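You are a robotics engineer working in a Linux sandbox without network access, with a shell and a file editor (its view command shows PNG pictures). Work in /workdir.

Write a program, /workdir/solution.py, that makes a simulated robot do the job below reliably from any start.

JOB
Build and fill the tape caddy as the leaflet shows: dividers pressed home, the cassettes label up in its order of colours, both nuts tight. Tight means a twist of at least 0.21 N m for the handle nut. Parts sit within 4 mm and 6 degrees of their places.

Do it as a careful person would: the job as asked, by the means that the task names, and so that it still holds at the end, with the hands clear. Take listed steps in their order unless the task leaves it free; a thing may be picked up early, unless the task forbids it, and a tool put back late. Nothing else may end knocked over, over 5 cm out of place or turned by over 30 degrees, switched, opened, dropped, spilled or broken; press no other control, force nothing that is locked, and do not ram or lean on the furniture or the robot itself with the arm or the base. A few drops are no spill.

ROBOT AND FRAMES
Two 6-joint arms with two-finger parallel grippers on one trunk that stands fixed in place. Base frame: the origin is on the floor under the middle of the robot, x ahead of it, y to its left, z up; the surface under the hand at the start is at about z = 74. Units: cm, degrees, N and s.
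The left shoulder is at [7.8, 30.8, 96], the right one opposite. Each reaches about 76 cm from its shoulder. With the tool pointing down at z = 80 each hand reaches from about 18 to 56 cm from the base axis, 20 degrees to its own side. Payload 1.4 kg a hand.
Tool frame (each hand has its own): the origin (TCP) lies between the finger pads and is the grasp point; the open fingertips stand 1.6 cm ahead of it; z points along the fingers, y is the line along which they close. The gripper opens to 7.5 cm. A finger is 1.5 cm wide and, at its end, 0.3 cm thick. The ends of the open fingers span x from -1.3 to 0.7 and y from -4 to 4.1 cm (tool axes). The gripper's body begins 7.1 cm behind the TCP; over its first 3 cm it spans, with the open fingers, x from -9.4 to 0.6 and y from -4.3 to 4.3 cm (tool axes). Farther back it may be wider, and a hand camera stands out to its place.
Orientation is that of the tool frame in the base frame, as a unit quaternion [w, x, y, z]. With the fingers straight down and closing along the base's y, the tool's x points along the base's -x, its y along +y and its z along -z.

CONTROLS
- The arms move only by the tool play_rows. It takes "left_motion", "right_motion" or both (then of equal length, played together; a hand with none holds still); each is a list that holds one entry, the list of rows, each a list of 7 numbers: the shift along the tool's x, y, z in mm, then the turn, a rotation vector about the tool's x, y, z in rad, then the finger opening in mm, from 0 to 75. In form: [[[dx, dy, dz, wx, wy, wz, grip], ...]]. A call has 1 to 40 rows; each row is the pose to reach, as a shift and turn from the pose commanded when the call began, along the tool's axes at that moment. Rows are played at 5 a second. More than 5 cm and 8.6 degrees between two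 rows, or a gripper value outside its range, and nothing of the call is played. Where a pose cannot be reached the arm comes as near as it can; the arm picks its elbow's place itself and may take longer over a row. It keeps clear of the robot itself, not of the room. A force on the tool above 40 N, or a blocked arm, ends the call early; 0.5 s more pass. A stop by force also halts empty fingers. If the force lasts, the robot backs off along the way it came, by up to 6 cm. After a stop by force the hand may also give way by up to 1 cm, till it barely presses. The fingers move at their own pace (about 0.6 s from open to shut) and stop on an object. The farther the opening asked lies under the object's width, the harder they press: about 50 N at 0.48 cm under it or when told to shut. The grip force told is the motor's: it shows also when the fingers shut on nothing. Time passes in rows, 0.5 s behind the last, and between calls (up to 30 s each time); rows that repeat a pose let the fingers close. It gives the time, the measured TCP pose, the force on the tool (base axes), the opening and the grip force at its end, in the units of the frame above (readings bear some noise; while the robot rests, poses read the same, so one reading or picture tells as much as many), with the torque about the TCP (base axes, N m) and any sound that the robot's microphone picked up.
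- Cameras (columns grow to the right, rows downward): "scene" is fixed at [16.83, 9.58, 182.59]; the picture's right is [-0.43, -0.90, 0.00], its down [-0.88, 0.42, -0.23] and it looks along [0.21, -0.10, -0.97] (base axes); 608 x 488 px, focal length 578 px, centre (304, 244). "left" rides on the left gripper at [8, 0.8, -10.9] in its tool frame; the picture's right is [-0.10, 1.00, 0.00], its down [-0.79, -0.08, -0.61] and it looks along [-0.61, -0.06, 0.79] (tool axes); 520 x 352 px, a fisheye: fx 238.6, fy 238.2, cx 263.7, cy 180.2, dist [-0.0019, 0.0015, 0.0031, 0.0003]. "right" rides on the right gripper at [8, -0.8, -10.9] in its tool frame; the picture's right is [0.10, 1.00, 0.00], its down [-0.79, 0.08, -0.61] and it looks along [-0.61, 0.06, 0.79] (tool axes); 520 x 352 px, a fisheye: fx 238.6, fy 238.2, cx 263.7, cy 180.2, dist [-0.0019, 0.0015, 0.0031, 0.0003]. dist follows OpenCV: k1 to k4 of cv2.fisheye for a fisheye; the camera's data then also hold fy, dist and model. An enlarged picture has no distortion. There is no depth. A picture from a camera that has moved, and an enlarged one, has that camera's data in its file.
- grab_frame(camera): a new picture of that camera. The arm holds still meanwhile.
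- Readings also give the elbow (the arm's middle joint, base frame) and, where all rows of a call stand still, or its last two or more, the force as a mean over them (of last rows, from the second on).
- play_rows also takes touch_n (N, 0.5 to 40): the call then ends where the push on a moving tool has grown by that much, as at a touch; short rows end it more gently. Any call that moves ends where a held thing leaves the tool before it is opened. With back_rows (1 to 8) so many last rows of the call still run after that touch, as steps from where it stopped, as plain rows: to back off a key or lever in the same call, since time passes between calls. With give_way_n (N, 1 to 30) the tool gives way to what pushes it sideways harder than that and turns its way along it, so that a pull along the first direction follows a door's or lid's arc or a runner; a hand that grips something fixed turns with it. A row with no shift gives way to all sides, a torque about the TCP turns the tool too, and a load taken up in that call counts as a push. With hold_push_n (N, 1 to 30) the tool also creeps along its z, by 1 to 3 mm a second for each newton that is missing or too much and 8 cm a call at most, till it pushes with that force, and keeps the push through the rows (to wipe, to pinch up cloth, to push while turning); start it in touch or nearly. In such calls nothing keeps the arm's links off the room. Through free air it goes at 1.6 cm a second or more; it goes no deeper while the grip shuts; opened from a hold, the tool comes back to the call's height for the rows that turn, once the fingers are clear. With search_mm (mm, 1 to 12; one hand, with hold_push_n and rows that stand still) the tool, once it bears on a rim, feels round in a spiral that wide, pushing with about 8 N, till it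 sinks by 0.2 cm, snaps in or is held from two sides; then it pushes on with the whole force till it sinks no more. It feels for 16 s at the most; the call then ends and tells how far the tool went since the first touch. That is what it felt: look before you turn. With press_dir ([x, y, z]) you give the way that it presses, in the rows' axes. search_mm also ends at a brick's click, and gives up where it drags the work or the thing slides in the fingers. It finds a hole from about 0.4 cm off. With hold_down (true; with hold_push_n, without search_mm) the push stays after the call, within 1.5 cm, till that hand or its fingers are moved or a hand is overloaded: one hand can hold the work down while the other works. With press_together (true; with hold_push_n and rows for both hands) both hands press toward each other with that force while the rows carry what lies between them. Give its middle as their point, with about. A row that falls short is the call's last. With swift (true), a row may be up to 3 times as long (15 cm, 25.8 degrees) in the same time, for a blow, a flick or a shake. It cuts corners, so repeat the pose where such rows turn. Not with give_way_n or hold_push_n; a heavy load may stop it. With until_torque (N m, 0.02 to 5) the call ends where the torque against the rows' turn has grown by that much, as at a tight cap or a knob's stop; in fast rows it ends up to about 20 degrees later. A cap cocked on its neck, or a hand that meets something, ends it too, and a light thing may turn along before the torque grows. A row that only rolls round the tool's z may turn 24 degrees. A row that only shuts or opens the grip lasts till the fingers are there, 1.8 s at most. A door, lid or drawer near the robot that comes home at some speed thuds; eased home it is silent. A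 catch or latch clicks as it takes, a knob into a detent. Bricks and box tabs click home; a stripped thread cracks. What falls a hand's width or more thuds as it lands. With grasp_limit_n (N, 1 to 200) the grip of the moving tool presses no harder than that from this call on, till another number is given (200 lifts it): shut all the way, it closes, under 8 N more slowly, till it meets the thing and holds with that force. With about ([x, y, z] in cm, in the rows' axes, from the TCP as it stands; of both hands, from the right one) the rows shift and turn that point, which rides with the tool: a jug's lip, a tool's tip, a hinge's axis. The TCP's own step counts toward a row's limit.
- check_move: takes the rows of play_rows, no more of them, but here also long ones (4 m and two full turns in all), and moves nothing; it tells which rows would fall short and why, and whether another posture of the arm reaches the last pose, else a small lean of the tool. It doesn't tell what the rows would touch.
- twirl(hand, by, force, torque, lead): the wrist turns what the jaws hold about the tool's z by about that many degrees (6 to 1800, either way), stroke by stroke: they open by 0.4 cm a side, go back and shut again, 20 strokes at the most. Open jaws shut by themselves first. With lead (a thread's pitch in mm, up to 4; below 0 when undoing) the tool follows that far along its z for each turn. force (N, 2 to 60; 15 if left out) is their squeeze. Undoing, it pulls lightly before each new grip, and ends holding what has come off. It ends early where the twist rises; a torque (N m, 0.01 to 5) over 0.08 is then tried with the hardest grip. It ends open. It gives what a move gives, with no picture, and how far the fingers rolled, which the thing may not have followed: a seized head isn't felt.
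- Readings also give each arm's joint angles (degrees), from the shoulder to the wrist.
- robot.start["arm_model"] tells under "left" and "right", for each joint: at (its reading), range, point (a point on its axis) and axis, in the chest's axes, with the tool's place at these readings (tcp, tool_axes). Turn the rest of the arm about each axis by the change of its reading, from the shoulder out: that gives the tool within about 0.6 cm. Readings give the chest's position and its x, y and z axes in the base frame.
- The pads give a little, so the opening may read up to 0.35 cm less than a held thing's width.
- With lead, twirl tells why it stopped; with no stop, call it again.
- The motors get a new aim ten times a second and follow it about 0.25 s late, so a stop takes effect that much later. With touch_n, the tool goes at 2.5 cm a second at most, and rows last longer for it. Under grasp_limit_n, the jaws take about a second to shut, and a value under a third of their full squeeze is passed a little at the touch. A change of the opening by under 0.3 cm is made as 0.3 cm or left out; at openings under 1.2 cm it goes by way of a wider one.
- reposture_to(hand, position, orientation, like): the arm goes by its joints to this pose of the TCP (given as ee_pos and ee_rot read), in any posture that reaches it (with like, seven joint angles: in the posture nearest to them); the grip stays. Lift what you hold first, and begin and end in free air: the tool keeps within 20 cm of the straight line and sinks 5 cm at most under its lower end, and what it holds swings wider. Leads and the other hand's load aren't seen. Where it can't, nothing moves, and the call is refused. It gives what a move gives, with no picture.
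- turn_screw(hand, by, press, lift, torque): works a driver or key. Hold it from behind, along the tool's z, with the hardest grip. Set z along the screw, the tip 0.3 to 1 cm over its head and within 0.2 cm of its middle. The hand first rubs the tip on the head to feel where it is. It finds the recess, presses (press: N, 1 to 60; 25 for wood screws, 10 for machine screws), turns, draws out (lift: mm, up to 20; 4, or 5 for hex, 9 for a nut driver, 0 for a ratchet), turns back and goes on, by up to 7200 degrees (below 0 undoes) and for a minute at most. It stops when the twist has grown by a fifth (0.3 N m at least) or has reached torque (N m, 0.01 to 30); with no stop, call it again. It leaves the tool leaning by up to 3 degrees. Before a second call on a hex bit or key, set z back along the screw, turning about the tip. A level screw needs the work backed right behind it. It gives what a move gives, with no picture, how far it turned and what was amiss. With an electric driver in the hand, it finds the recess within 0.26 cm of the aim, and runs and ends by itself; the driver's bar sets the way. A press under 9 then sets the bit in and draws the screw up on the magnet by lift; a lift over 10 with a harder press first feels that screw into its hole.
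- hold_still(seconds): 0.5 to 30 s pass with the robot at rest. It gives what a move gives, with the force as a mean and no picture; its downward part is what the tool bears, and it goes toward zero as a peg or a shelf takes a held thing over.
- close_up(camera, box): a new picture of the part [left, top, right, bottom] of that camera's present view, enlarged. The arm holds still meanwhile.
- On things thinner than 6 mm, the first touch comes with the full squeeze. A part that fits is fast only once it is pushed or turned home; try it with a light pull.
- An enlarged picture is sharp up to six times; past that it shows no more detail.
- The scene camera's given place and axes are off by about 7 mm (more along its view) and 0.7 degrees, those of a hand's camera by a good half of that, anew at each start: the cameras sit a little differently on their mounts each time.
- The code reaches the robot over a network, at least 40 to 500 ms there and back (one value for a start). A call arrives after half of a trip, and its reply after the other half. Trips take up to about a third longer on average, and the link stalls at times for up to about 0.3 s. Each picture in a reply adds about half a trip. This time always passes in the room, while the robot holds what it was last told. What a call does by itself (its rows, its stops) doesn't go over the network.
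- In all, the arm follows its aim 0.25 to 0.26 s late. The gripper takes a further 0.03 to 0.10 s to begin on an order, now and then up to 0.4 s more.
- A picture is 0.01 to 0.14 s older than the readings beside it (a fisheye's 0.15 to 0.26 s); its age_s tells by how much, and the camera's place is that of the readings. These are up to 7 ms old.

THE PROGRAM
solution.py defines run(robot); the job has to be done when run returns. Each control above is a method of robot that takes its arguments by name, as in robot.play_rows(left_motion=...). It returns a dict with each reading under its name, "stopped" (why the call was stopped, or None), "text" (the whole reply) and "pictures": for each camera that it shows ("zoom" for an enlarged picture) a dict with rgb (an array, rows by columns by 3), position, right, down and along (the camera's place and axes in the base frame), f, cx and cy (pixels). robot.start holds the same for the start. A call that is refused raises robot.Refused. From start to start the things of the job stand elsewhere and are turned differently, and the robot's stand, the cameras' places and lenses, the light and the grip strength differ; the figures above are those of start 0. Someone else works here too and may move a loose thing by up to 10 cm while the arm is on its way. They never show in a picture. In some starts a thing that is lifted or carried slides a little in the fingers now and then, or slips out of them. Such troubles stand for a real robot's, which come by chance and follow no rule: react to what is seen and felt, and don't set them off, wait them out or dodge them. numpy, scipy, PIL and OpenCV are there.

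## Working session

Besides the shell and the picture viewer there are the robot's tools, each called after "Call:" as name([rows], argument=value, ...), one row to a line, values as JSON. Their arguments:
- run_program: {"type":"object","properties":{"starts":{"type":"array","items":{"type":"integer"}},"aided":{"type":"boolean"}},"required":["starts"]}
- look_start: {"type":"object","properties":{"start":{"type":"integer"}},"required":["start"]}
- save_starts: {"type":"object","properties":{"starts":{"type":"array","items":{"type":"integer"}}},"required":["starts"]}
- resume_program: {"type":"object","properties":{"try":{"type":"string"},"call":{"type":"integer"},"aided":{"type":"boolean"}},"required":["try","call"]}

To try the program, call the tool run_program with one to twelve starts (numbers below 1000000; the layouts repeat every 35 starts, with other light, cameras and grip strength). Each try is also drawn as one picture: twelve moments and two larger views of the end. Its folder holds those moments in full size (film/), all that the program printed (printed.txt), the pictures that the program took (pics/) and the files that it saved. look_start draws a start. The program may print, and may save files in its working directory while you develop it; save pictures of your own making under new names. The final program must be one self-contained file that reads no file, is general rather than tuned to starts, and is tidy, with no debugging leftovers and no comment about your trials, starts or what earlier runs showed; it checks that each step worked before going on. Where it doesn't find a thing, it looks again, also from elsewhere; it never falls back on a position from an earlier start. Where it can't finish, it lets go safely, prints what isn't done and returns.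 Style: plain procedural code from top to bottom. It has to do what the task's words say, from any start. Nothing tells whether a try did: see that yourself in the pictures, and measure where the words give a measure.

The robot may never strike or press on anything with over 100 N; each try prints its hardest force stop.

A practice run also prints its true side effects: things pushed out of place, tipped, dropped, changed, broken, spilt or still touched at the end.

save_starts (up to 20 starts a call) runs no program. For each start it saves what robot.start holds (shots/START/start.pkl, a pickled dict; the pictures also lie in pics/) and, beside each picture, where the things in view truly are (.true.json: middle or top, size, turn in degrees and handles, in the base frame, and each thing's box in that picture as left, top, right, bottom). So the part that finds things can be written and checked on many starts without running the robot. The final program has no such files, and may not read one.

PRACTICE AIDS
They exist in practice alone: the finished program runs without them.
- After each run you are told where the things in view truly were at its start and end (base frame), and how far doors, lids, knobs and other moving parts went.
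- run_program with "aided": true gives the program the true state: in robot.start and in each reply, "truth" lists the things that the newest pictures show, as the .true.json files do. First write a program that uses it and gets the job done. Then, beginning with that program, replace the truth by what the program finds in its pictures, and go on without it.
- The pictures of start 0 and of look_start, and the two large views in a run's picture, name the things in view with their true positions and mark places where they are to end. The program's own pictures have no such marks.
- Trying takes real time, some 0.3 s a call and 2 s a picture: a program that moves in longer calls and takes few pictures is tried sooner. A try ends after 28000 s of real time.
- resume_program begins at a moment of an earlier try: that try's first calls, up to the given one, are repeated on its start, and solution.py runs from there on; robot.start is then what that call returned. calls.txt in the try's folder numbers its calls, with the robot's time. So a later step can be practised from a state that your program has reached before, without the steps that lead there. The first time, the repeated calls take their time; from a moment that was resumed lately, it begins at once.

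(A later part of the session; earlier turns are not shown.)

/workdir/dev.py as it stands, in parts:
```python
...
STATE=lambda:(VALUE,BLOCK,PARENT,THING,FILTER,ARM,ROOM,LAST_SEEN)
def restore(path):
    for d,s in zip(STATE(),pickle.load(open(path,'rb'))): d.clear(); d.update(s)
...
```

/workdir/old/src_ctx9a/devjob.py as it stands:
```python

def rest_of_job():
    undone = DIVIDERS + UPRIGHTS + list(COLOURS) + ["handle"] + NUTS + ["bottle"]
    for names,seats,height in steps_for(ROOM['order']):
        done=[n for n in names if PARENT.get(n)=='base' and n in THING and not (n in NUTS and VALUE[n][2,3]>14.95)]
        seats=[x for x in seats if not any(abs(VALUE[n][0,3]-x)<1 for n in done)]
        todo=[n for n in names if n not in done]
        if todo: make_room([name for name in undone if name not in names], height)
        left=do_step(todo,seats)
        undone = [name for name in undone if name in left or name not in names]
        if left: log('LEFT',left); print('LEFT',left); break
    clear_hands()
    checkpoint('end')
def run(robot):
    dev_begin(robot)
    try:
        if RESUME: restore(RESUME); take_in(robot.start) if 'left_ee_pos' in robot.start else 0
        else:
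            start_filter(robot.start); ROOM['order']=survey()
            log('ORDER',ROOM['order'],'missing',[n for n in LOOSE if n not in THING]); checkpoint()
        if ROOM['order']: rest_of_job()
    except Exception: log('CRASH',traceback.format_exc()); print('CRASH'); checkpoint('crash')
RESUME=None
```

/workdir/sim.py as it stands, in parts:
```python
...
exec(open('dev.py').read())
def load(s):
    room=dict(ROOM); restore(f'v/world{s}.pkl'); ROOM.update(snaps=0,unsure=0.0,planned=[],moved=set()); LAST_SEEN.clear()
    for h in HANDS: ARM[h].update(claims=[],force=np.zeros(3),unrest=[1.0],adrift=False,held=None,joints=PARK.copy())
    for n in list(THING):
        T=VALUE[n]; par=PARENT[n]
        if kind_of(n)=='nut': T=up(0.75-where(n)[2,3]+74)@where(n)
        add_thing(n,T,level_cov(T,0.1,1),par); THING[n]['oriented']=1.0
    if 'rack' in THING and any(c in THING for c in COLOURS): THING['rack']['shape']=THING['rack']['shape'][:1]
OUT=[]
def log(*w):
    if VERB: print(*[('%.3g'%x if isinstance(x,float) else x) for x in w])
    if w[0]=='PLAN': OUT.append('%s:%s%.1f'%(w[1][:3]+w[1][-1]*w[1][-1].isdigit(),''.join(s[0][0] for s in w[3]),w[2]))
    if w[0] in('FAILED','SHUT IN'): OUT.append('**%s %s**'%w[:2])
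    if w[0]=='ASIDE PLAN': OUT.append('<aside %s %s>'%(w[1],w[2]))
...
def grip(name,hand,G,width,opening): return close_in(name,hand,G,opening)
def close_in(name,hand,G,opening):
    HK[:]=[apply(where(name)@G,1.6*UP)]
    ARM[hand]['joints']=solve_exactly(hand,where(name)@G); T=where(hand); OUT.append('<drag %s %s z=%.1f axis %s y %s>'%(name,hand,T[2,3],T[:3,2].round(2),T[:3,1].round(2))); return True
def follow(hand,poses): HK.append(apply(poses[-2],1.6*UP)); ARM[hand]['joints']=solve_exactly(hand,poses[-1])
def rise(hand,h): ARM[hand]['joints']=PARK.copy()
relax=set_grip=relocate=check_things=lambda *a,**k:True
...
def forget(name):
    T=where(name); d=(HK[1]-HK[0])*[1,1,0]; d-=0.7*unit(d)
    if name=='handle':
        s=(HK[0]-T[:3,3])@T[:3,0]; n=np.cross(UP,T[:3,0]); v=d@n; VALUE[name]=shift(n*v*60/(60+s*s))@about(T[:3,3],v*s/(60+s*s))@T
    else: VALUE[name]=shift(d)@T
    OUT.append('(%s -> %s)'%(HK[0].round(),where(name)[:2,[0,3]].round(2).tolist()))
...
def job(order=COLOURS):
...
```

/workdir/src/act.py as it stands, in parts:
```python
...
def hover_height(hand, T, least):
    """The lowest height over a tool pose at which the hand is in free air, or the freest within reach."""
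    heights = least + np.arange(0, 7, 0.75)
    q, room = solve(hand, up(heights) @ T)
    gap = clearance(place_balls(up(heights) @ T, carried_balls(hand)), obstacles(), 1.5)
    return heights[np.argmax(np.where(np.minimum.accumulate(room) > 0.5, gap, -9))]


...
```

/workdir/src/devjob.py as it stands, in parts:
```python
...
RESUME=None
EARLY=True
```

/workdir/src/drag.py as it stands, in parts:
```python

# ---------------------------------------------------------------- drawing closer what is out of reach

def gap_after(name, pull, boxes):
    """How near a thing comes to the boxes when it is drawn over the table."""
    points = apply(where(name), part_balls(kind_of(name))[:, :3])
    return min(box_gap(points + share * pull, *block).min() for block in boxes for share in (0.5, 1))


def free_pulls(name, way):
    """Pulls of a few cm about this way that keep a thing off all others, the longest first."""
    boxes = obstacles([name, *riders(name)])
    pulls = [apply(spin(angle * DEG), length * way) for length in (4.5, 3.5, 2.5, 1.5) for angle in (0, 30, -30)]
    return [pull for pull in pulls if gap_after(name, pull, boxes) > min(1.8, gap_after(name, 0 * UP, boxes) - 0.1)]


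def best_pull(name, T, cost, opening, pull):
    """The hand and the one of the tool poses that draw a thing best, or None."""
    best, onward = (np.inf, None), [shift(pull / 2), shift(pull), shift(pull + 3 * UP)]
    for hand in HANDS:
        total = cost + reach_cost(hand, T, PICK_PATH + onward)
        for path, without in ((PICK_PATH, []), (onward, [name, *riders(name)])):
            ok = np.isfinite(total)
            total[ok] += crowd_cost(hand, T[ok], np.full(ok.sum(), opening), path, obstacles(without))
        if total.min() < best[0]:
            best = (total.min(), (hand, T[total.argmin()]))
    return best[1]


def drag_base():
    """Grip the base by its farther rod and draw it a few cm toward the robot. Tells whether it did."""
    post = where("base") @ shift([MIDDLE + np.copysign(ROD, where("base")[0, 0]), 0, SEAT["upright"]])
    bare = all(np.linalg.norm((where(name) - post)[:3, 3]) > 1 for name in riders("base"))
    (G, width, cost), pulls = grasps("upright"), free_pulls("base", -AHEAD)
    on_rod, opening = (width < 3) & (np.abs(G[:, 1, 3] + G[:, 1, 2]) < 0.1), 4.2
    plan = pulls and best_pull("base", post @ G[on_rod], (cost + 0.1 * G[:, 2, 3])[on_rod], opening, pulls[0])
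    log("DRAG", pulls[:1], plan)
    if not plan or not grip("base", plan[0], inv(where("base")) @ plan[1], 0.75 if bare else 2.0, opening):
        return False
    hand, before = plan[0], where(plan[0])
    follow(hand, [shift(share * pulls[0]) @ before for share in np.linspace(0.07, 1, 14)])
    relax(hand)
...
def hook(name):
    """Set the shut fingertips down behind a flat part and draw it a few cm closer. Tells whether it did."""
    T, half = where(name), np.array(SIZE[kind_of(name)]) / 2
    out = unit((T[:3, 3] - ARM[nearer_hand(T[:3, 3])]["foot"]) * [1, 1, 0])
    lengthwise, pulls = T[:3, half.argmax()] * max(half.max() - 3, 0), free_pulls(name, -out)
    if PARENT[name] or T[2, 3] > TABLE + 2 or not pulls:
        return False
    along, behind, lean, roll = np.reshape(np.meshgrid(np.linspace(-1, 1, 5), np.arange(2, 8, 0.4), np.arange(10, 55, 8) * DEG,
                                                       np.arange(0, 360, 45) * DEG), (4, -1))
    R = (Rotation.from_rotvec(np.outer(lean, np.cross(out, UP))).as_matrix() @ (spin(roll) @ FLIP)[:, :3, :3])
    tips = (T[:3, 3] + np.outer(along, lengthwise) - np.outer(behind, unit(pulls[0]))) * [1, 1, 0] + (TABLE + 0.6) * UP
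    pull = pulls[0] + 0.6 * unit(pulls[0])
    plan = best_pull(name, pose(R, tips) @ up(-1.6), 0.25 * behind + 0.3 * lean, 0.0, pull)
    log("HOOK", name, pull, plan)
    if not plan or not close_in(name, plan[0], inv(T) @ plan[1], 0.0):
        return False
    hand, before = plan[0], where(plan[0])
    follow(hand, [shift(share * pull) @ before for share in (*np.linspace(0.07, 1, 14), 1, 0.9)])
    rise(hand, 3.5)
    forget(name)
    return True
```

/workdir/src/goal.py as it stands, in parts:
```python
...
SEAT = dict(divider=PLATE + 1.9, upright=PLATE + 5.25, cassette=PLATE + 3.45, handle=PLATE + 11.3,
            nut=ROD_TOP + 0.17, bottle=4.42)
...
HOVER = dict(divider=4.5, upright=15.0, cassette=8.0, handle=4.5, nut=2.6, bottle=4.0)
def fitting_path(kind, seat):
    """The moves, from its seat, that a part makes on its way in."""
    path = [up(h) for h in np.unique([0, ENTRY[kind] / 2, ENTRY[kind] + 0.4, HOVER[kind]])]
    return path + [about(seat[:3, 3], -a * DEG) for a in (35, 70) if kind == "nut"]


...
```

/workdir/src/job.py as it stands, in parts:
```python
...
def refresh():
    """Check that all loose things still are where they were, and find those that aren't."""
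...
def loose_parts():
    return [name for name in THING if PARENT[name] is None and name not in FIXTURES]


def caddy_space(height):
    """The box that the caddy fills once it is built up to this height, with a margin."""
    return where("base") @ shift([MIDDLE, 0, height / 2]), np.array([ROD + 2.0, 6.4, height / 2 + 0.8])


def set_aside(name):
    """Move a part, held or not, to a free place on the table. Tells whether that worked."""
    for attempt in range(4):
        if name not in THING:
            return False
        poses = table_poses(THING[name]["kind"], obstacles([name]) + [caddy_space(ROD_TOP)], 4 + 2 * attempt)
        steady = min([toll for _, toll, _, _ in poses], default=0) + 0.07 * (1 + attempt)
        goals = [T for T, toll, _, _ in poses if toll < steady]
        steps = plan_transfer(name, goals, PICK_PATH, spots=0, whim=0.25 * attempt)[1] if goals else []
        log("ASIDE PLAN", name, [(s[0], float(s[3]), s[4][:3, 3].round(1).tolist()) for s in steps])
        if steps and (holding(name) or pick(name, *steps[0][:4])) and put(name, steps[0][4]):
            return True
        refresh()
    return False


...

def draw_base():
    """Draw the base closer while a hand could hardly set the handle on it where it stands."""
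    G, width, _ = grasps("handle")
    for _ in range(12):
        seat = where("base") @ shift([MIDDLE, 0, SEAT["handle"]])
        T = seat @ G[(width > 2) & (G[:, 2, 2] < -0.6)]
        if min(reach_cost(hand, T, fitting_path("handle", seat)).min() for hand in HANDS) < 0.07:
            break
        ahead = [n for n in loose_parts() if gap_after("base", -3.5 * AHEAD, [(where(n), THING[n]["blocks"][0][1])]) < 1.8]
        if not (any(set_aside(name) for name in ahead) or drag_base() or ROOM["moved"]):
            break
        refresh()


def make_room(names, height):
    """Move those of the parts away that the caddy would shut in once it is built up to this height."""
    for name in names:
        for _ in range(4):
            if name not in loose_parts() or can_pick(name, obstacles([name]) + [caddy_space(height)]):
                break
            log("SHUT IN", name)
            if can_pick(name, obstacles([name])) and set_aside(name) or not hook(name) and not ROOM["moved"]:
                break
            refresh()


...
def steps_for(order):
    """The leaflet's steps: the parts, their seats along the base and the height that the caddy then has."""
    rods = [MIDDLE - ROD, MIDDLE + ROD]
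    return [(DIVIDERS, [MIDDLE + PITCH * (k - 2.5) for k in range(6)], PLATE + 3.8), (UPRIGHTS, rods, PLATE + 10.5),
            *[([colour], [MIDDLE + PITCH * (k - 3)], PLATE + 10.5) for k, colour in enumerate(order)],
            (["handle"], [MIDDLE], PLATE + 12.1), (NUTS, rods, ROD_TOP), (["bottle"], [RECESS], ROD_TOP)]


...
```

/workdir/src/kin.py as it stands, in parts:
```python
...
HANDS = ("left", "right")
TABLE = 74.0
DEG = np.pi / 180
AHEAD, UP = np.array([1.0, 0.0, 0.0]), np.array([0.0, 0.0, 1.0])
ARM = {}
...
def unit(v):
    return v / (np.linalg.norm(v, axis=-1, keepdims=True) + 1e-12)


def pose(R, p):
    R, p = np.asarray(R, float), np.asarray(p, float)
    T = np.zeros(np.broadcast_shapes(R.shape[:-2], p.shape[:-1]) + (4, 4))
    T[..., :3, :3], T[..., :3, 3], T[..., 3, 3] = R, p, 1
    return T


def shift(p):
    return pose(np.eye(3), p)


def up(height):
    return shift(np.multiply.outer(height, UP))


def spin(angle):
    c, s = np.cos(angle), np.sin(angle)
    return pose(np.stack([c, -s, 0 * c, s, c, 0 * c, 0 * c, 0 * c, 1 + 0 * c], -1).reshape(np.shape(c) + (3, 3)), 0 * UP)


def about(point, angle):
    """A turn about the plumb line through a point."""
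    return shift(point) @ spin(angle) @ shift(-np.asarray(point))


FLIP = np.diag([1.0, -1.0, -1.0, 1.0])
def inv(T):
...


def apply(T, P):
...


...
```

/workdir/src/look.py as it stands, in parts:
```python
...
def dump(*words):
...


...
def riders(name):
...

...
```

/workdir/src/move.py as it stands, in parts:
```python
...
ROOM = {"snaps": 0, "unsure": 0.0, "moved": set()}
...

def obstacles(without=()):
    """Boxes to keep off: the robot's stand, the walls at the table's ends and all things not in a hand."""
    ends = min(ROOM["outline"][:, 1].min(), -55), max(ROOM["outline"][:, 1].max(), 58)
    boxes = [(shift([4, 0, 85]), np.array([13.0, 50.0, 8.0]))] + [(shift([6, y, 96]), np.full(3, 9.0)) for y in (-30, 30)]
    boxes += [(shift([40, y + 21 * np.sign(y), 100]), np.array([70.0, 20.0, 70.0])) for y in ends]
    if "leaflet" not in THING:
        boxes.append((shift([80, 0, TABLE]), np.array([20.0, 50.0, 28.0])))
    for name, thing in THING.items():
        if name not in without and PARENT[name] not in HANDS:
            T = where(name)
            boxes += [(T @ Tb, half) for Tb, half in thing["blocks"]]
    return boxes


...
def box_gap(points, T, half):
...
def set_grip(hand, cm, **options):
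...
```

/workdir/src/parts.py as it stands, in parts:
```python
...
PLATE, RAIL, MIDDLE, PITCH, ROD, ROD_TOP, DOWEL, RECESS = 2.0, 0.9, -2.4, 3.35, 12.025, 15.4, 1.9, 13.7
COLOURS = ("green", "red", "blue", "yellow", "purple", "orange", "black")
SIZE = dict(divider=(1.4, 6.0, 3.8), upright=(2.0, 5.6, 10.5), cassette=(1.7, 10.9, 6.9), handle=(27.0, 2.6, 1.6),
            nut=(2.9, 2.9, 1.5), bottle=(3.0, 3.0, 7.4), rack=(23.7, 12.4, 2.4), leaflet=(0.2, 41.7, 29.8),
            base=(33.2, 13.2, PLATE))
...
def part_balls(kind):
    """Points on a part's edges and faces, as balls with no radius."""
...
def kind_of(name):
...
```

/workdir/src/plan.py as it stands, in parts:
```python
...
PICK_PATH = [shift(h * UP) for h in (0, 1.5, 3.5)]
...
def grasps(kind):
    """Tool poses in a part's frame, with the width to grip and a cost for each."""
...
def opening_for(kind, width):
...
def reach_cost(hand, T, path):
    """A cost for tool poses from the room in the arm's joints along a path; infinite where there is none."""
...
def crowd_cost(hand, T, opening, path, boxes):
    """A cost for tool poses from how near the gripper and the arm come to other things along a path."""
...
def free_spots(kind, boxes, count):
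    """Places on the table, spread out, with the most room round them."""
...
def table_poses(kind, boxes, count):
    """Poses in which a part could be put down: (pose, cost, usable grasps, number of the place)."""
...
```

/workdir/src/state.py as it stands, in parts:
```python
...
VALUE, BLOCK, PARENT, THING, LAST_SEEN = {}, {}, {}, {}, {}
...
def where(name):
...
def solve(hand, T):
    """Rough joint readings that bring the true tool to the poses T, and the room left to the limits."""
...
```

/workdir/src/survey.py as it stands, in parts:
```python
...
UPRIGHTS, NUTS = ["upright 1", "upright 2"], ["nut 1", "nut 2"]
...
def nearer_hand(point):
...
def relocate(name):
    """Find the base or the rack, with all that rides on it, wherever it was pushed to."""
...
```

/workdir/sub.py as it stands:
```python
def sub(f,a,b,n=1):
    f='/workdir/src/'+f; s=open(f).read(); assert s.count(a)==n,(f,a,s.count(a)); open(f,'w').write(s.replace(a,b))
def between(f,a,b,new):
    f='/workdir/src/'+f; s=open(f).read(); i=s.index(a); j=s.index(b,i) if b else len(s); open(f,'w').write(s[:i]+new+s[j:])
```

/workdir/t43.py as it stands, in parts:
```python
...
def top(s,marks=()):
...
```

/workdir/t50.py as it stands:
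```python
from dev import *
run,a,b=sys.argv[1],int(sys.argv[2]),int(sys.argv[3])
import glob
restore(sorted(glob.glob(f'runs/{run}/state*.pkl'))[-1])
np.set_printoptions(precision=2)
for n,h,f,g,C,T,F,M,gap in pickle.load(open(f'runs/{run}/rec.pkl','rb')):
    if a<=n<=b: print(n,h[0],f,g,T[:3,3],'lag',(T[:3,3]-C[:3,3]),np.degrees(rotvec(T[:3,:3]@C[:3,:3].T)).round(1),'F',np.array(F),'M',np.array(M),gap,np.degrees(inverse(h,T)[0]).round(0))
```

```bash
cd /workdir && export OMP_NUM_THREADS=1 OPENBLAS_NUM_THREADS=1 && python t50.py 028_start2 78 84 | cut -c1-150; python t50.py 028_start11 50 56 | cut -c1-150; ls runs/028_start11/state*; cat > t72.py <<'E'
__name__='x'; exec(open('sim.py').read())
restore('runs/028_start11/state0081.pkl')
print({n:where(n)[:3,3].round(1).tolist() for n in NUTS+['handle']})
n=kind='handle'; G,w,own=grasps(kind)
T=where(n)@G; ok=(np.abs(T[:,2,1])<0.5)&(T[:,2,2]<0.25); T,w,G=T[ok],w[ok],G[ok]
for h in HANDS:
    rc=reach_cost(h,T,PICK_PATH[::2]); r=np.isfinite(rc)
    c0=crowd_cost(h,T[r],opening_for(kind,w[r]),PICK_PATH,[]);c=crowd_cost(h,T[r],opening_for(kind,w[r]),PICK_PATH,obstacles([n]))
    for a,b,d,g in zip(rc[r],c0,c,G[r]):
        if np.isfinite(b): print(h,a.round(2),b.round(2),d.round(2),g[:3,2:].T.round(2).tolist())
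job(); print(' '.join(OUT))
E
python t72.py
```

```text
79 l set_grip grip [63.68  7.9  82.49] lag [ 0.    0.06 -0.03] [ 0.1  0.1 -0.2] F [ 0.13 -0.35  0.28] M [ 0.13  0.   -0.03] 0.71 [ 24.  59.  59.  21. 
80 l follow drag_base [60.46  6.18 82.51] lag [0.66 0.63 0.05] [ 0.3 -1.6  1.5] F [ 5.3  1.4 -0.8] M [-0.26  0.07 -0.03] 0.75 [ 28.  53.  71.  15. 110
81 l relax drag_base [60.54  6.37 82.39] lag [ 0.07  0.19 -0.12] [0.2 0.1 0.4] F [-2.1  1.7 -0.3] M [-0.21 -0.19  0.03] 0.75 [ 27.  54.  70.  15. 110.
82 l set_grip drag_base [60.47  6.33 82.36] lag [ 0.    0.15 -0.15] [0.2 0.1 0.3] F [-0.08  0.03  0.02] M [0.02 0.01 0.03] 4.25 [ 27.  54.  71.  15. 1
83 l rise drag_base [60.52  6.36 85.09] lag [ 0.03  0.03 -0.27] [ 0.  -0.1 -0. ] F [ 1.6 -1.8 -0.3] M [-0.02 -0.02  0.01] 4.25 [ 27.  51.  68.  19. 11
50 l nudge close_in [68.56 23.71 75.98] lag [-0.1 -0.   0. ] [ 0.5  0.3 -0.2] F [-2.1  0.3  1.5] M [0.03 0.   0.01] 0.0 [  8.  70.  52.  26.  84. -78.
51 l nudge close_in [68.49 23.65 75.07] lag [-0.16 -0.06 -0.01] [ 0.2 -0.   0. ] F [-1.9  1.   2.2] M [0.05 0.03 0.02] 0.0 [  8.  71.  53.  25.  84. -
53 l nudge settle [68.75 23.71 75.27] lag [ 0.02 -0.08  0.17] [ 0.1 -0.3  0.1] F [-3.   0.9  0.7] M [-0.02 -0.02 -0.01] 0.0 [  8.  71.  52.  25.  84. 
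54 l nudge settle [68.68 23.74 75.12] lag [ 0.07 -0.07  0.12] [ 0.  -0.6  0.1] F [-0.2  0.1  0.7] M [0.02 0.   0.01] 0.0 [  8.  71.  52.  25.  84. -78
55 l follow hook [64.37 25.01 75.28] lag [0.17 0.01 0.31] [ 0.1 -0.7 -0.2] F [-1.7  0.3  0.8] M [ 0.02 -0.04 -0.01] 0.0 [  7.  59.  76.  13.  84. -79.
56 l rise hook [64.3  24.93 78.59] lag [-0.1  -0.08 -0.18] [-0.   0.1 -0.2] F [ 0.3 -1.  -0.7] M [0.   0.   0.01] 0.0 [  7.  55.  75.  18.  83. -79.]
runs/028_start11/state0043.pkl
runs/028_start11/state0081.pkl
{'nut 1': [66.6, 31.8, 74.8], 'nut 2': [51.4, 62.6, 74.7], 'handle': [62.7, 14.6, 74.8]}Traceback (most recent call last):
  File "/workdir/t72.py", line 11, in <module>
    job(); print(' '.join(OUT))
    ~~~^^
  File "<string>", line 50, in job
  File "/workdir/src/job.py", line 134, in do_step
    if install(name, x, failures > 0):
       ~~~~~~~^^^^^^^^^^^^^^^^^^^^^^^
  File "/workdir/src/job.py", line 88, in install
    if THING[name]["kind"] in MARKED and not orient(name):
                                             ~~~~~~^^^^^^
  File "/workdir/src/fit.py", line 216, in orient
    if take_view(hand, face, (16, 32), hidden=[name], slopes=(20, 88),
       ~~~~~~~~~^^^^^^^^^^^^^^^^^^^^^^^^^^^^^^^^^^^^^^^^^^^^^^^^^^^^^^
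                 liking=lambda sight: 15 * np.maximum(0.68 + side * sight @ T[:3, 2], 0) + 0.3 * unlike(sights)(sight)):
                 ^^^^^^^^^^^^^^^^^^^^^^^^^^^^^^^^^^^^^^^^^^^^^^^^^^^^^^^^^^^^^^^^^^^^^^^^^^^^^^^^^^^^^^^^^^^^^^^^^^^^^^
  File "/workdir/src/look.py", line 176, in take_view
    if q is not None and reach(hand, q):
                         ~~~~~^^^^^^^^^
  File "/workdir/src/move.py", line 281, in reach
    return go(hand, goal, short) or park(other(hand)) and go(hand, goal, short)
           ~~^^^^^^^^^^^^^^^^^^^
  File "/workdir/src/move.py", line 245, in go
    if len(chain) and cut_short(play(hand, rows_through(hand, chain, 3.0 if a["held"] else 4.2))):
                                ~~~~^^^^^^^^^^^^^^^^^^^^^^^^^^^^^^^^^^^^^^^^^^^^^^^^^^^^^^^^^^^^
  File "/workdir/src/move.py", line 214, in play
    reply = take_in(LINK["robot"].play_rows(**{hand + "_motion": [rows]}, **options))
                    ~~~~^^^^^^^^^
KeyError: 'robot'
```

View /workdir/runs/028_start11/film.png

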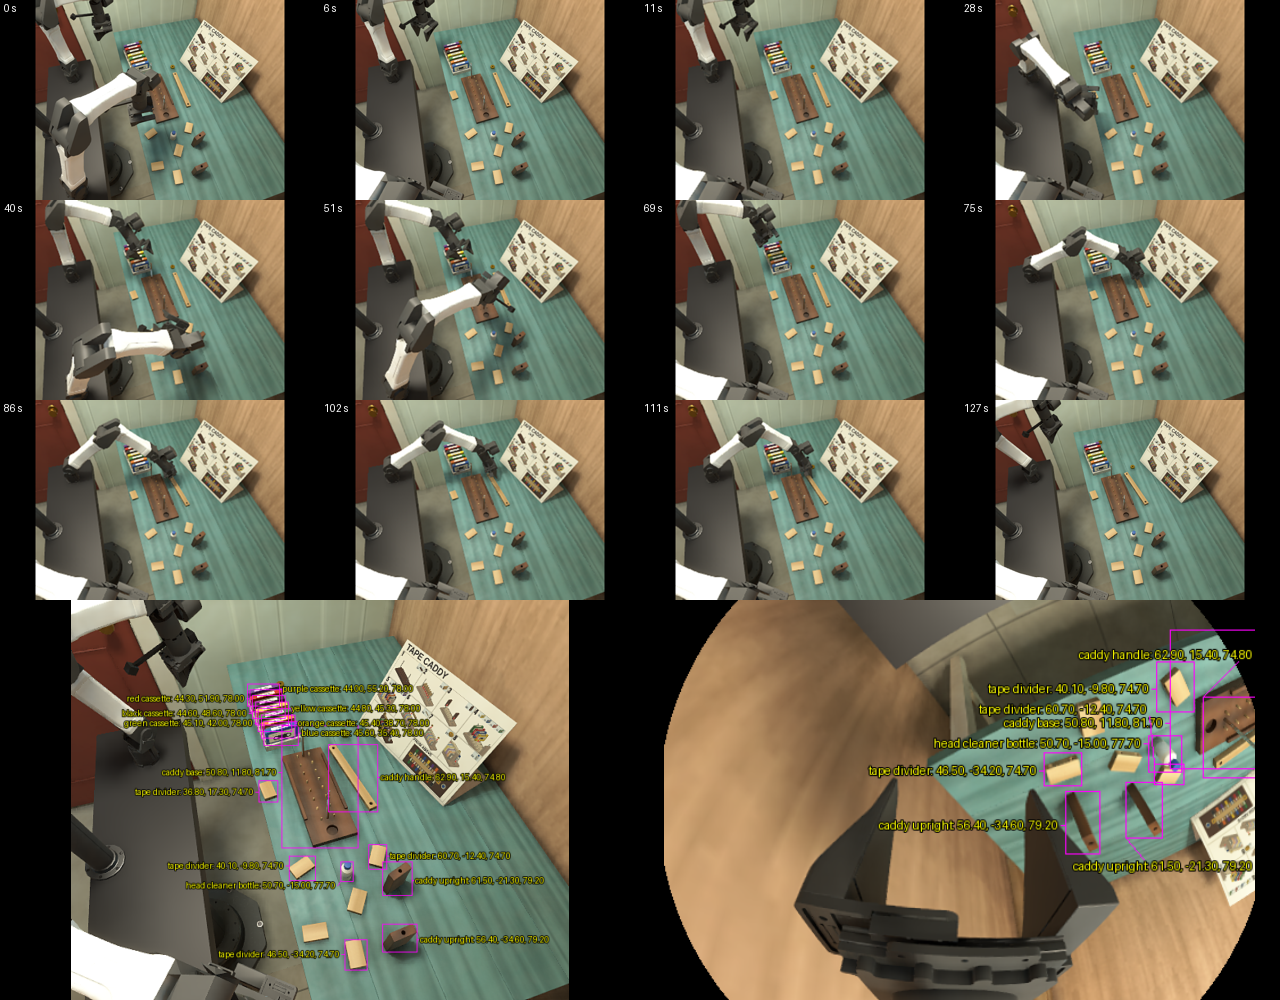

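```bash
cd /workdir && export OMP_NUM_THREADS=1 OPENBLAS_NUM_THREADS=1 && cat > t72.py <<'E'
__name__='x'; exec(open('sim.py').read())
restore('runs/028_start11/state0081.pkl')
n=kind='handle'; G0,w0,own=grasps(kind); print(np.degrees(ARM['left']['range']).round(), np.degrees(VALUE['left zero']))
for x in (66,64,62,60):
  o=[]
  for yaw in (70,80,90,100,105,110,120,130):
    VALUE[n]=shift([x,14.6,74.8])@spin(yaw*DEG)
    T=where(n)@G0; ok=(np.abs(T[:,2,1])<0.5)&(T[:,2,2]<0.25); T,w,G=T[ok],w0[ok],G0[ok]; h='left'
    rc=reach_cost(h,T,PICK_PATH[::2]); r=np.isfinite(rc); r1=np.isfinite(reach_cost(h,T,PICK_PATH[:1]))
    c0=crowd_cost(h,T[r],opening_for(kind,w[r]),PICK_PATH,[]);c=crowd_cost(h,T[r],opening_for(kind,w[r]),PICK_PATH,obstacles([n]))
    o.append('%d:%d/%d/%d/%d'%(yaw,r1.sum(),r.sum(),np.isfinite(c0).sum(),np.isfinite(c).sum()))
  print(x,*o)
E
python t72.py; grep -A3 HOOK runs/028_start11/log.txt; grep "handle" runs/028_start11/log.txt | cut -c1-150 | tail -22
```

```text
[[-148.  173.]
 [ -88.  118.]
 [   2.  175.]
 [ -88.   88.]
 [   2.  178.]
 [-118.  118.]] [ 0.7    0.079 -0.715 -2.29   1.756 -2.199]
66 70:0/0/0/0 80:0/0/0/0 90:0/0/0/0 100:0/0/0/0 105:9/9/0/0 110:182/181/10/10 120:176/170/20/14 130:199/196/28/11
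64 70:0/0/0/0 80:0/0/0/0 90:0/0/0/0 100:3/3/0/0 105:109/104/3/3 110:278/264/32/14 120:221/218/31/12 130:231/224/35/8
62 70:0/0/0/0 80:0/0/0/0 90:0/0/0/0 100:66/63/0/0 105:312/297/43/9 110:369/356/60/9 120:273/267/43/8 130:264/261/47/6
60 70:0/0/0/0 80:0/0/0/0 90:6/6/0/0 100:331/306/58/1 105:438/421/80/4 110:425/415/77/3 120:311/303/55/3 130:292/288/55/4
[43 64s 10] HOOK handle [-4.91  1.39  0.  ] ('left', array([[ 0.04,  0.84,  0.54, 68.19],
       [ 0.99,  0.04, -0.15, 22.91],
       [-0.15,  0.54, -0.83, 75.93],
       [ 0.  ,  0.  ,  0.  ,  1.  ]]))
--
[62 96s 13] HOOK handle [-2.86  2.94  0.  ] ('left', array([[-0.03, -0.91,  0.42, 65.06],
       [-0.99, -0.03, -0.12, 20.85],
       [ 0.12, -0.42, -0.9 , 76.04],
       [ 0.  ,  0.  ,  0.  ,  1.  ]]))
[52 78s 11] track left handle share 0.705 44 surprise 0.84 [-0.02 -0.01  0.05 -0.09 -0.01  0.01] 
[56 86s 11] LOST handle
[59 88s 12] guesses handle [(32.5, 0.57, [63.7, 13.6, 74.8], 0.03), (28.6, 0.58, [63.6, 13.8, 75.3], 6.0), (28.4, 0.57, [63.8, 13.6, 74.8], 6.0), (28.
[59 88s 12] guesses handle [(30.3, 0.54, [63.7, 12.3, 74.8], 0.03), (23.3, 0.58, [63.4, 13.8, 75.3], 0.03), (19.3, 0.3, [63.1, 20.8, 74.8], 0.03), (19
[60 88s 13] guesses handle [(35.4, 0.62, [63.8, 13.6, 74.8], 0.03), (32.5, 0.63, [63.4, 13.7, 75.5], 6.0), (31.9, 0.59, [63.7, 13.8, 75.7], 6.0), (31.
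[60 88s 13] marks handle [1.   0.73 0.9  0.88 0.86]
[62 96s 13] track left handle share 1 110 surprise 4.27 [-0.25  0.15 -0.01  0.04  0.04 -0.38] 
[62 96s 13] confirm handle True
[62 96s 13] SHUT IN handle
[62 96s 13] HOOK handle [-2.86  2.94  0.  ] ('left', array([[-0.03, -0.91,  0.42, 65.06],
[64 99s 13] track scene handle share 0.976 42 surprise 0.914 [-0.02 -0.08  0.   -0.01 -0.    0.06] 
[65 99s 14] track left handle share 1 72 surprise 0.448 [ 0.04 -0.04  0.03 -0.09 -0.03 -0.04] 
[67 102s 14] track left handle share 0.98 51 surprise 0.927 [ 0.06 -0.07  0.04 -0.07 -0.    0.25] 
[71 105s 14] track left handle share 0.974 39 surprise 0.0531 [ 0.   -0.01 -0.01 -0.02 -0.    0.02] 
[74 113s 14] LOST handle
[77 115s 15] guesses handle [(58.8, 0.82, [63.2, 12.4, 74.8], 0.03), (56.8, 0.8, [63.5, 10.1, 74.8], 0.03), (51.8, 0.78, [62.9, 13.7, 75.0], 6.0), (51
[77 115s 15] guesses handle [(58.9, 0.81, [62.7, 14.8, 74.8], 0.03), (44.9, 0.65, [64.2, 5.4, 74.8], 0.03), (41.1, 0.79, [62.9, 12.8, 75.3], 0.03), (3
[78 115s 16] guesses handle [(61.2, 0.85, [62.9, 12.9, 74.8], 0.03), (53.7, 0.84, [62.7, 14.3, 74.8], 6.0), (53.6, 0.82, [62.6, 14.5, 74.9], 6.0), (52
[78 115s 16] marks handle [1.   0.92 0.9  0.8  0.7 ]
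[80 122s 16] track left handle share 0.977 88 surprise 6.21 [-0.32  0.23 -0.02  0.05  0.03  0.35] 
[80 122s 16] confirm handle True
[80 122s 16] SHUT IN handle
```

```bash
cd /workdir && export OMP_NUM_THREADS=1 OPENBLAS_NUM_THREADS=1 && python - <<'E'
from sub import *
between('drag.py','    lengthwise, pulls = T[:3','    R = (Rotation','''    long = T[:3, half.argmax()]
    pulls = free_pulls(name, unit(0.9 * (name == "handle") * long * (long @ out) - out))
    if PARENT[name] or T[2, 3] > TABLE + 2 or not pulls:
        return False
    ends = np.array([-1, 1]) * max(half.max() - 2, 0)
    along, behind, lean, roll = np.reshape(np.meshgrid(ends, np.arange(2, 8, 0.2), np.arange(10, 55, 5) * DEG,
                                                       np.arange(0, 360, 45) * DEG), (4, -1))
''')
sub('drag.py','    R = (Rotation.from_rotvec(np.outer(lean, np.cross(out, UP))).as_matrix() @ (spin(roll) @ FLIP)[:, :3, :3])','    R = Rotation.from_rotvec(np.outer(lean, np.cross(out, UP))).as_matrix() @ (spin(roll) @ FLIP)[:, :3, :3]')
sub('drag.py','np.outer(along, lengthwise)','np.outer(along, long)')
sub('drag.py','''    """Set the shut fingertips down behind a flat part and draw it a few cm closer. Tells whether it did."""''','''    """Set the shut fingertips down behind a flat part's end and draw that a few cm closer. Tells whether it did."""''')
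sub('drag.py','min(1.8, gap_after','min(1.5, gap_after')
sub('job.py','''def set_aside(name):
    """Move a part, held or not, to a free place on the table. Tells whether that worked."""''','''def set_aside(name, in_front=0.0):
    """Move a part, held or not, to a free place on the table, leaving so much room in front of the base.
    Tells whether that worked."""
    middle, half = caddy_space(ROD_TOP)
    spaces = [(middle, half), (shift(-in_front * AHEAD) @ middle, half)]''')
sub('job.py','obstacles([name]) + [caddy_space(ROD_TOP)], 4 + 2 * attempt)','obstacles([name]) + spaces, 4 + 3 * attempt)')
sub('job.py','any(set_aside(name) for name in ahead)','any(set_aside(name, 8) for name in ahead)')
sub('job.py','[0][1])]) < 1.8]','[0][1])]) < 1.5]')
sub('devjob.py','EARLY=True','EARLY=False')
s=open('sim.py').read().replace("def load(s):\n    room=dict(ROOM); restore(f'v/world{s}.pkl')","def load(s):\n    import glob\n    room=dict(ROOM); f=sorted(glob.glob(f'runs/0[2-9]?_start{s}/state00??.pkl'),key=lambda f:(-int(f[5:8]),f)); restore(f[0] if f and int(f[0][5:8])>25 else f'v/world{s}.pkl')"); open('sim.py','w').write(s)
E
(python sim.py 2 > v/a.txt 2>&1 &  python sim.py 11 > v/b.txt 2>&1; wait); cat v/a.txt v/b.txt | cut -c1-1500
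```

```text
2 [58. 17.] <drag base left z=83.0 axis [ 0.71  0.03 -0.71] y [-0.04  1.    0.  ]> <aside bottle [('right', 3.0, [39.0, -45.0, 77.7])]> <aside nut 2 [('left', 2.9, [43.5, -12.0, 74.8])]> <drag base left z=79.6 axis [ 0.82  0.04 -0.57] y [-0.04  1.    0.  ]> div2:rrl9.2 div2:rl6.2 div2:l4.3 div5:rl5.0 div5:l2.1 div1:rl4.6 div1:l1.7 div3:ll4.3 div3:l1.6 div4:inf **FAILED divider 4** div6:rl5.1 div6:l2.2 div4:inf <aside upright 2 [('right', 5.6, [40.5, -24.0, 75.0])]> div4:rl5.8 div4:l2.6 upr1:r1.9 upr2:rl3.9 upr2:l1.7 gre:l2.2 red:l2.0 blu:l2.0 yel:l2.0 pur:l1.7 ora:l1.7 bla:l2.0 han:inf **FAILED handle** han:inf **FAILED handle** han:inf **FAILED handle** **LEFT ['handle']** nut1:l2.1 [l 140/30] nut2:l2.2 [l 110/45] bot:r1.8 t 19
11 [51. 11.] **SHUT IN handle** <drag handle left z=76.0 axis [ 0.48 -0.14 -0.87] y [0.88 0.04 0.48]> ([69. 24. 75.] -> [[-0.24, 64.37], [0.97, 13.07]]) **SHUT IN handle** <drag handle left z=76.1 axis [ 0.33 -0.1  -0.94] y [-0.94 -0.02 -0.33]> ([64. 25. 75.] -> [[-0.32, 63.94], [0.95, 12.96]]) **SHUT IN handle** <aside handle [('left', 2.6, [61.5, 46.5, 74.8])]> div4:ll4.9 div4:l2.4 div5:rll7.0 div5:ll4.2 div5:l1.5 div6:rl4.3 div6:l1.5 div1:rl5.0 div1:l2.2 div3:rl4.2 div3:l1.6 div2:rl5.0 div2:l2.5 upr2:r1.7 upr1:rl3.9 upr1:l1.7 gre:l2.2 red:l1.9 blu:l1.9 yel:l1.9 pur:l1.7 ora:l1.7 bla:l2.0 han:l2.1 nut1:l2.3 [l 100/30] nut2:l2.2 [l 200/5] bot:r1.7 t 17
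```

```bash
cd /workdir && export OMP_NUM_THREADS=1 OPENBLAS_NUM_THREADS=1 && cat > t72.py <<'E'
__name__='x'; exec(open('sim.py').read())
src=open('t43.py').read(); exec(src[src.index('def top'):src.index('ims=[]')])
load(2)
pf=plan_fitting
def plan_fitting(name,x,**o):
    if name=='handle':
        pickle.dump(STATE(),open('v/h2.pkl','wb')); raise SystemExit
    return pf(name,x,**o)
try: job()
except SystemExit: pass
print(where('base'))
G,width,_=grasps('handle'); seat=where("base")@shift([MIDDLE,0,SEAT["handle"]]); m=(width>2)&(G[:,2,2]<-0.3); G=G[m]; T=seat@G; path=fitting_path('handle',seat)
r=reach_cost('left',T,path); ok=np.isfinite(r); c=crowd_cost('left',T[ok],np.full(ok.sum(),4.0),path,obstacles(['handle']))
for a,b,g in list(zip(r[ok],c,G[ok]))[::3]: print(a.round(2),b.round(2),g[:3,2:].T.round(2).tolist())
print(free_pulls('base',-AHEAD)); S=free_spots('handle',obstacles(['handle']),9); print(np.array(S)[:,:2].tolist(),len(table_poses('handle',obstacles(['handle']),9)))
cv2.imwrite('v/a.png',top(2))
E
python t72.py
```

```text
[[ 0.043  0.999  0.    57.741]
 [-0.999  0.043 -0.    16.852]
 [-0.    -0.     1.    74.   ]
 [ 0.     0.     0.     1.   ]]
0.34 inf [[0.91, 0.0, -0.42], [2.24, 0.0, 0.02]]
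0.98 inf [[0.91, 0.0, -0.42], [2.24, 0.0, 0.42]]
1.01 inf [[0.91, 0.0, -0.42], [2.24, 0.0, 0.82]]
0.26 0.53 [[0.87, 0.0, -0.5], [5.43, 0.0, 0.1]]
0.2 0.42 [[0.91, 0.0, -0.42], [5.39, 0.0, 0.42]]
0.16 inf [[0.94, 0.0, -0.34], [5.36, 0.0, 0.74]]
1.06 0.23 [[0.82, 0.0, -0.57], [5.48, 0.0, 0.97]]
0.95 0.16 [[0.82, 0.0, -0.57], [8.63, 0.0, 0.17]]
0.22 0.11 [[0.87, 0.0, -0.5], [8.58, 0.0, 0.5]]
0.14 0.23 [[0.91, 0.0, -0.42], [8.54, 0.0, 0.82]]
0.1 inf [[0.91, 0.0, -0.42], [11.69, 0.0, 0.02]]
0.1 inf [[0.94, 0.0, -0.34], [11.66, 0.0, 0.34]]
1.02 inf [[0.82, 0.0, -0.57], [11.78, 0.0, 0.57]]
0.24 0.34 [[0.87, 0.0, -0.5], [11.73, 0.0, 0.9]]
[]
[[42.0, -25.5], [42.0, 1.5], [48.0, -34.5], [42.0, 15.0], [42.0, 7.5], [51.0, -22.5], [51.0, -46.5], [42.0, -3.0], [57.0, -12.0]] 192
```

View /workdir/v/a.png

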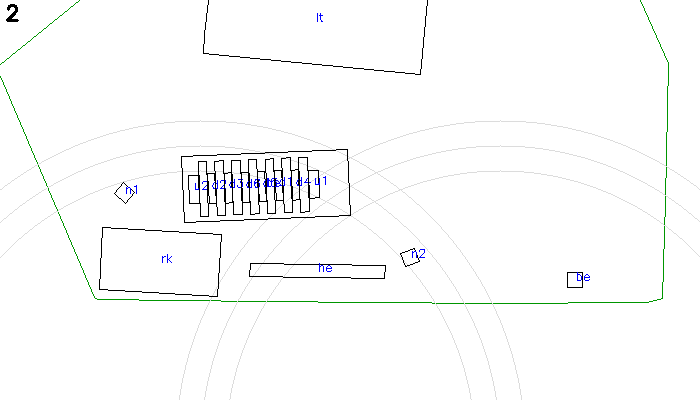

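```bash
cd /workdir && export OMP_NUM_THREADS=1 OPENBLAS_NUM_THREADS=1 && python - <<'E'
from sub import *
open('src/drag.py','w').write('''

# ---------------------------------------------------------------- drawing closer what is out of reach

def stays_clear(name, motion, boxes):
    """Whether a thing keeps off the boxes when it is drawn over the table."""
    points = apply(where(name), part_balls(kind_of(name))[:, :3])
    before, after = (min(box_gap(P, *block).min() for block in boxes) for P in (points, apply(motion, points)))
    return after > min(1.5, before - 0.1)


def best_pull(name, T, cost, opening, motion):
    """The hand and the one of the tool poses that draw a thing best, or None."""
    best, onward = (np.inf, None), [motion, up(3.0) @ motion]
    for hand in HANDS:
        total = cost + reach_cost(hand, T, PICK_PATH + onward)
        for path, without in ((PICK_PATH, []), (onward, [name, *riders(name)])):
            ok = np.isfinite(total)
            total[ok] += crowd_cost(hand, T[ok], np.full(ok.sum(), opening), path, obstacles(without))
        if total.min() < best[0]:
            best = (total.min(), (hand, T[total.argmin()]))
    return best[1]


def handle_room(base):
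    """The degrees left in the joints of the arm that most easily sets the handle on a base at this pose."""
    G, width, _ = grasps("handle")
    T = base @ shift([MIDDLE, 0, SEAT["handle"]]) @ G[(width > 2) & (G[:, 2, 2] < -0.7)]
    return max(np.minimum(solve(hand, T)[1], solve(hand, up(HOVER["handle"]) @ T)[1]).max() for hand in HANDS)


def base_motion(x, across, along):
    """How the base moves when its rod at x is drawn so far toward the robot and so far along the base."""
    T, pivot = where("base"), -(SIZE["base"][0] ** 2 + SIZE["base"][1] ** 2) / 12 / x
    return shift(along * T[:3, 0]) @ about(apply(T, [pivot, 0, 0]), -np.sign(T[0, 1]) * across / (x - pivot))


def drag_base(x, across, along):
    """Grip the base by its rod at x, or by the upright on that, and draw it. Tells whether it did."""
    post, (G, width, cost), opening = where("base") @ shift([x, 0, SEAT["upright"]]), grasps("upright"), 4.2
    bare = all(np.linalg.norm((where(name) - post)[:3, 3]) > 1 for name in riders("base"))
    on_rod = (width < 3) & (np.abs(G[:, 1, 3] + G[:, 1, 2]) < 0.1)
    motions = [base_motion(x, share * across, share * along) for share in np.linspace(0.07, 1, 14)]
    plan = best_pull("base", post @ G[on_rod], (cost + 0.1 * G[:, 2, 3])[on_rod], opening, motions[-1])
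    log("DRAG", x, across, along, plan)
    if not plan or not grip("base", plan[0], inv(where("base")) @ plan[1], 0.75 if bare else 2.0, opening):
        return False
    hand, poses = plan[0], np.array(motions) @ where(plan[0])
    follow(hand, poses)
    relax(hand)
    VALUE["base"] = shift((apply(where(hand), UP) - apply(poses[-1], UP)) * [1, 1, 0]) @ motions[-1] @ VALUE["base"]
    set_grip(hand, opening)
    rise(hand, hover_height(hand, where(hand), 3.0))
    relocate("base")
    return True


def hook(name):
    """Set the shut fingertips down behind a flat part's end and draw that a few cm closer. Tells whether it did."""
    T, half = where(name), np.array(SIZE[kind_of(name)]) / 2
    out, long = unit((T[:3, 3] - ARM[nearer_hand(T[:3, 3])]["foot"]) * [1, 1, 0]), T[:3, half.argmax()]
    way = unit(0.9 * (name == "handle") * long * (long @ out) - out)
    pulls = [apply(spin(angle * DEG), length * way) for length in (4.5, 3.5, 2.5, 1.5) for angle in (0, 30, -30)]
    pulls = [pull for pull in pulls if stays_clear(name, shift(pull), obstacles([name]))]
    if PARENT[name] or T[2, 3] > TABLE + 2 or not pulls:
        return False
    along, behind, lean, roll = np.reshape(np.meshgrid(np.array([-1, 1]) * max(half.max() - 2, 0), np.arange(2, 8, 0.2),
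                                                       np.arange(10, 55, 5) * DEG, np.arange(0, 360, 45) * DEG), (4, -1))
    R = Rotation.from_rotvec(np.outer(lean, np.cross(out, UP))).as_matrix() @ (spin(roll) @ FLIP)[:, :3, :3]
    tips = (T[:3, 3] + np.outer(along, long) - np.outer(behind, unit(pulls[0]))) * [1, 1, 0] + (TABLE + 0.6) * UP
    pull = pulls[0] + 0.6 * unit(pulls[0])
    plan = best_pull(name, pose(R, tips) @ up(-1.6), 0.25 * behind + 0.3 * lean, 0.0, shift(pull))
    log("HOOK", name, pull, plan)
    if not plan or not close_in(name, plan[0], inv(T) @ plan[1], 0.0):
        return False
    follow(plan[0], [shift(share * pull) @ where(plan[0]) for share in (*np.linspace(0.07, 1, 14), 1, 0.9)])
    rise(plan[0], 3.5)
    forget(name)
    return True
''')
between('job.py','def draw_base(','def make_room(','''def draw_base():
    """Draw the base closer, a few cm at a time, while a hand could hardly set the handle on it."""
    for _ in range(12):
        room, fixed = handle_room(where("base")), obstacles(["base", *riders("base"), *loose_parts()])
        pulls = [(x, across, along) for x in RODS for across in (0, 2.5, 4.5) for along in (0, 3, -3) if room < 12]
        gain, pull = max([(handle_room(base_motion(*pull) @ where("base")) - room, pull) for pull in pulls
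                          if stays_clear("base", base_motion(*pull), fixed)], default=(0, None))
        if gain < 1:
            break
        ahead = [name for name in loose_parts() if not stays_clear("base", base_motion(*pull), blocks_of(name))]
        if not (any(set_aside(name, 8) for name in ahead) if ahead else drag_base(*pull)) and not ROOM["moved"]:
            break
        refresh()


''')
sub('move.py','''    for name, thing in THING.items():
        if name not in without and PARENT[name] not in HANDS:
            T = where(name)
            boxes += [(T @ Tb, half) for Tb, half in thing["blocks"]]
    return boxes''','''    return boxes + [b for name in THING if name not in without and PARENT[name] not in HANDS for b in blocks_of(name)]''')
sub('move.py','def obstacles(','''def blocks_of(name):
    return [(where(name) @ T, half) for T, half in THING[name]["blocks"]]


def obstacles(''')
sub('parts.py','COLOURS = (','RODS = [MIDDLE - ROD, MIDDLE + ROD]\nCOLOURS = (')
sub('parts.py','    rods = [MIDDLE - ROD, MIDDLE + ROD]\n','')
sub('parts.py',' in rods',' in RODS',3)
sub('job.py','    rods = [MIDDLE - ROD, MIDDLE + ROD]\n','')
sub('job.py',', rods,',', RODS,',2)
E
cat > t72.py <<'E'
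__name__='x'; exec(open('sim.py').read())
for s in range(20):
  load(s); print(s,'%.1f'%handle_room(where('base')),end='; ')
E
(python sim.py 2 > v/a.txt 2>&1 &  (python sim.py 11; python t72.py) > v/b.txt 2>&1; wait); cat v/a.txt v/b.txt | cut -c1-1500;  V=1 python sim.py 2 | grep DRAG | cut -c1-50
```

```text
2 [62. 10.] <drag base left z=82.0 axis [ 0.71  0.03 -0.71] y [-0.04  1.    0.  ]> <aside nut 2 [('left', 2.9, [43.5, -12.0, 74.8])]> <drag base left z=79.7 axis [ 0.79  0.2  -0.57] y [-0.25  0.97  0.  ]> div2:rr5.2 div2:r2.4 div4:inf **FAILED divider 4** div5:rl5.0 div5:l2.1 div3:ll5.1 div3:l2.6 div1:rl4.5 div1:l1.8 div6:rr5.8 div6:r2.8 div4:inf <aside upright 2 [('right', 5.6, [40.5, -24.0, 75.0])]> div4:rrr7.4 div4:rr4.4 div4:r2.4 upr1:r1.9 upr2:rl3.9 upr2:l1.7 gre:l2.2 red:l2.0 blu:l2.1 yel:l2.2 pur:l2.0 ora:l2.2 bla:l3.0 han:l2.2 nut1:l2.1 [l 140/25] nut2:inf **FAILED nut 2** nut2:inf **FAILED nut 2** nut2:inf **FAILED nut 2** **LEFT ['nut 2']** bot:r2.4 t 26
11 [51. 11.] **SHUT IN handle** <drag handle left z=76.0 axis [ 0.48 -0.14 -0.87] y [0.88 0.04 0.48]> ([69. 24. 75.] -> [[-0.24, 64.37], [0.97, 13.07]]) **SHUT IN handle** <drag handle left z=76.1 axis [ 0.33 -0.1  -0.94] y [-0.94 -0.02 -0.33]> ([64. 25. 75.] -> [[-0.32, 63.94], [0.95, 12.96]]) **SHUT IN handle** <aside handle [('left', 2.6, [61.5, 46.5, 74.8])]> div4:ll4.9 div4:l2.4 div5:rll7.0 div5:ll4.2 div5:l1.5 div6:rl4.3 div6:l1.5 div1:rl5.0 div1:l2.2 div3:rl4.2 div3:l1.6 div2:rl5.0 div2:l2.5 upr2:r1.7 upr1:rl3.9 upr1:l1.7 gre:l2.2 red:l1.9 blu:l1.9 yel:l1.9 pur:l1.7 ora:l1.7 bla:l2.0 han:l2.1 nut1:l2.3 [l 100/30] nut2:l2.2 [l 200/5] bot:r1.7 t 19
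0 48.0; 1 15.4; 2 -35.0; 3 33.2; 4 62.1; 5 23.2; 6 40.2; 7 42.0; 8 36.2; 9 45.4; 10 49.8; 11 27.8; 12 33.1; 13 37.7; 14 43.4; 15 42.5; 16 36.0; 17 33.7; 18 33.6; 19 39.5; 
DRAG -14.4 4.5 3 ('left', array([[-0.707, -0.043, 
DRAG -14.4 4.5 3 ('left', array([[-0.556, -0.247, 
```

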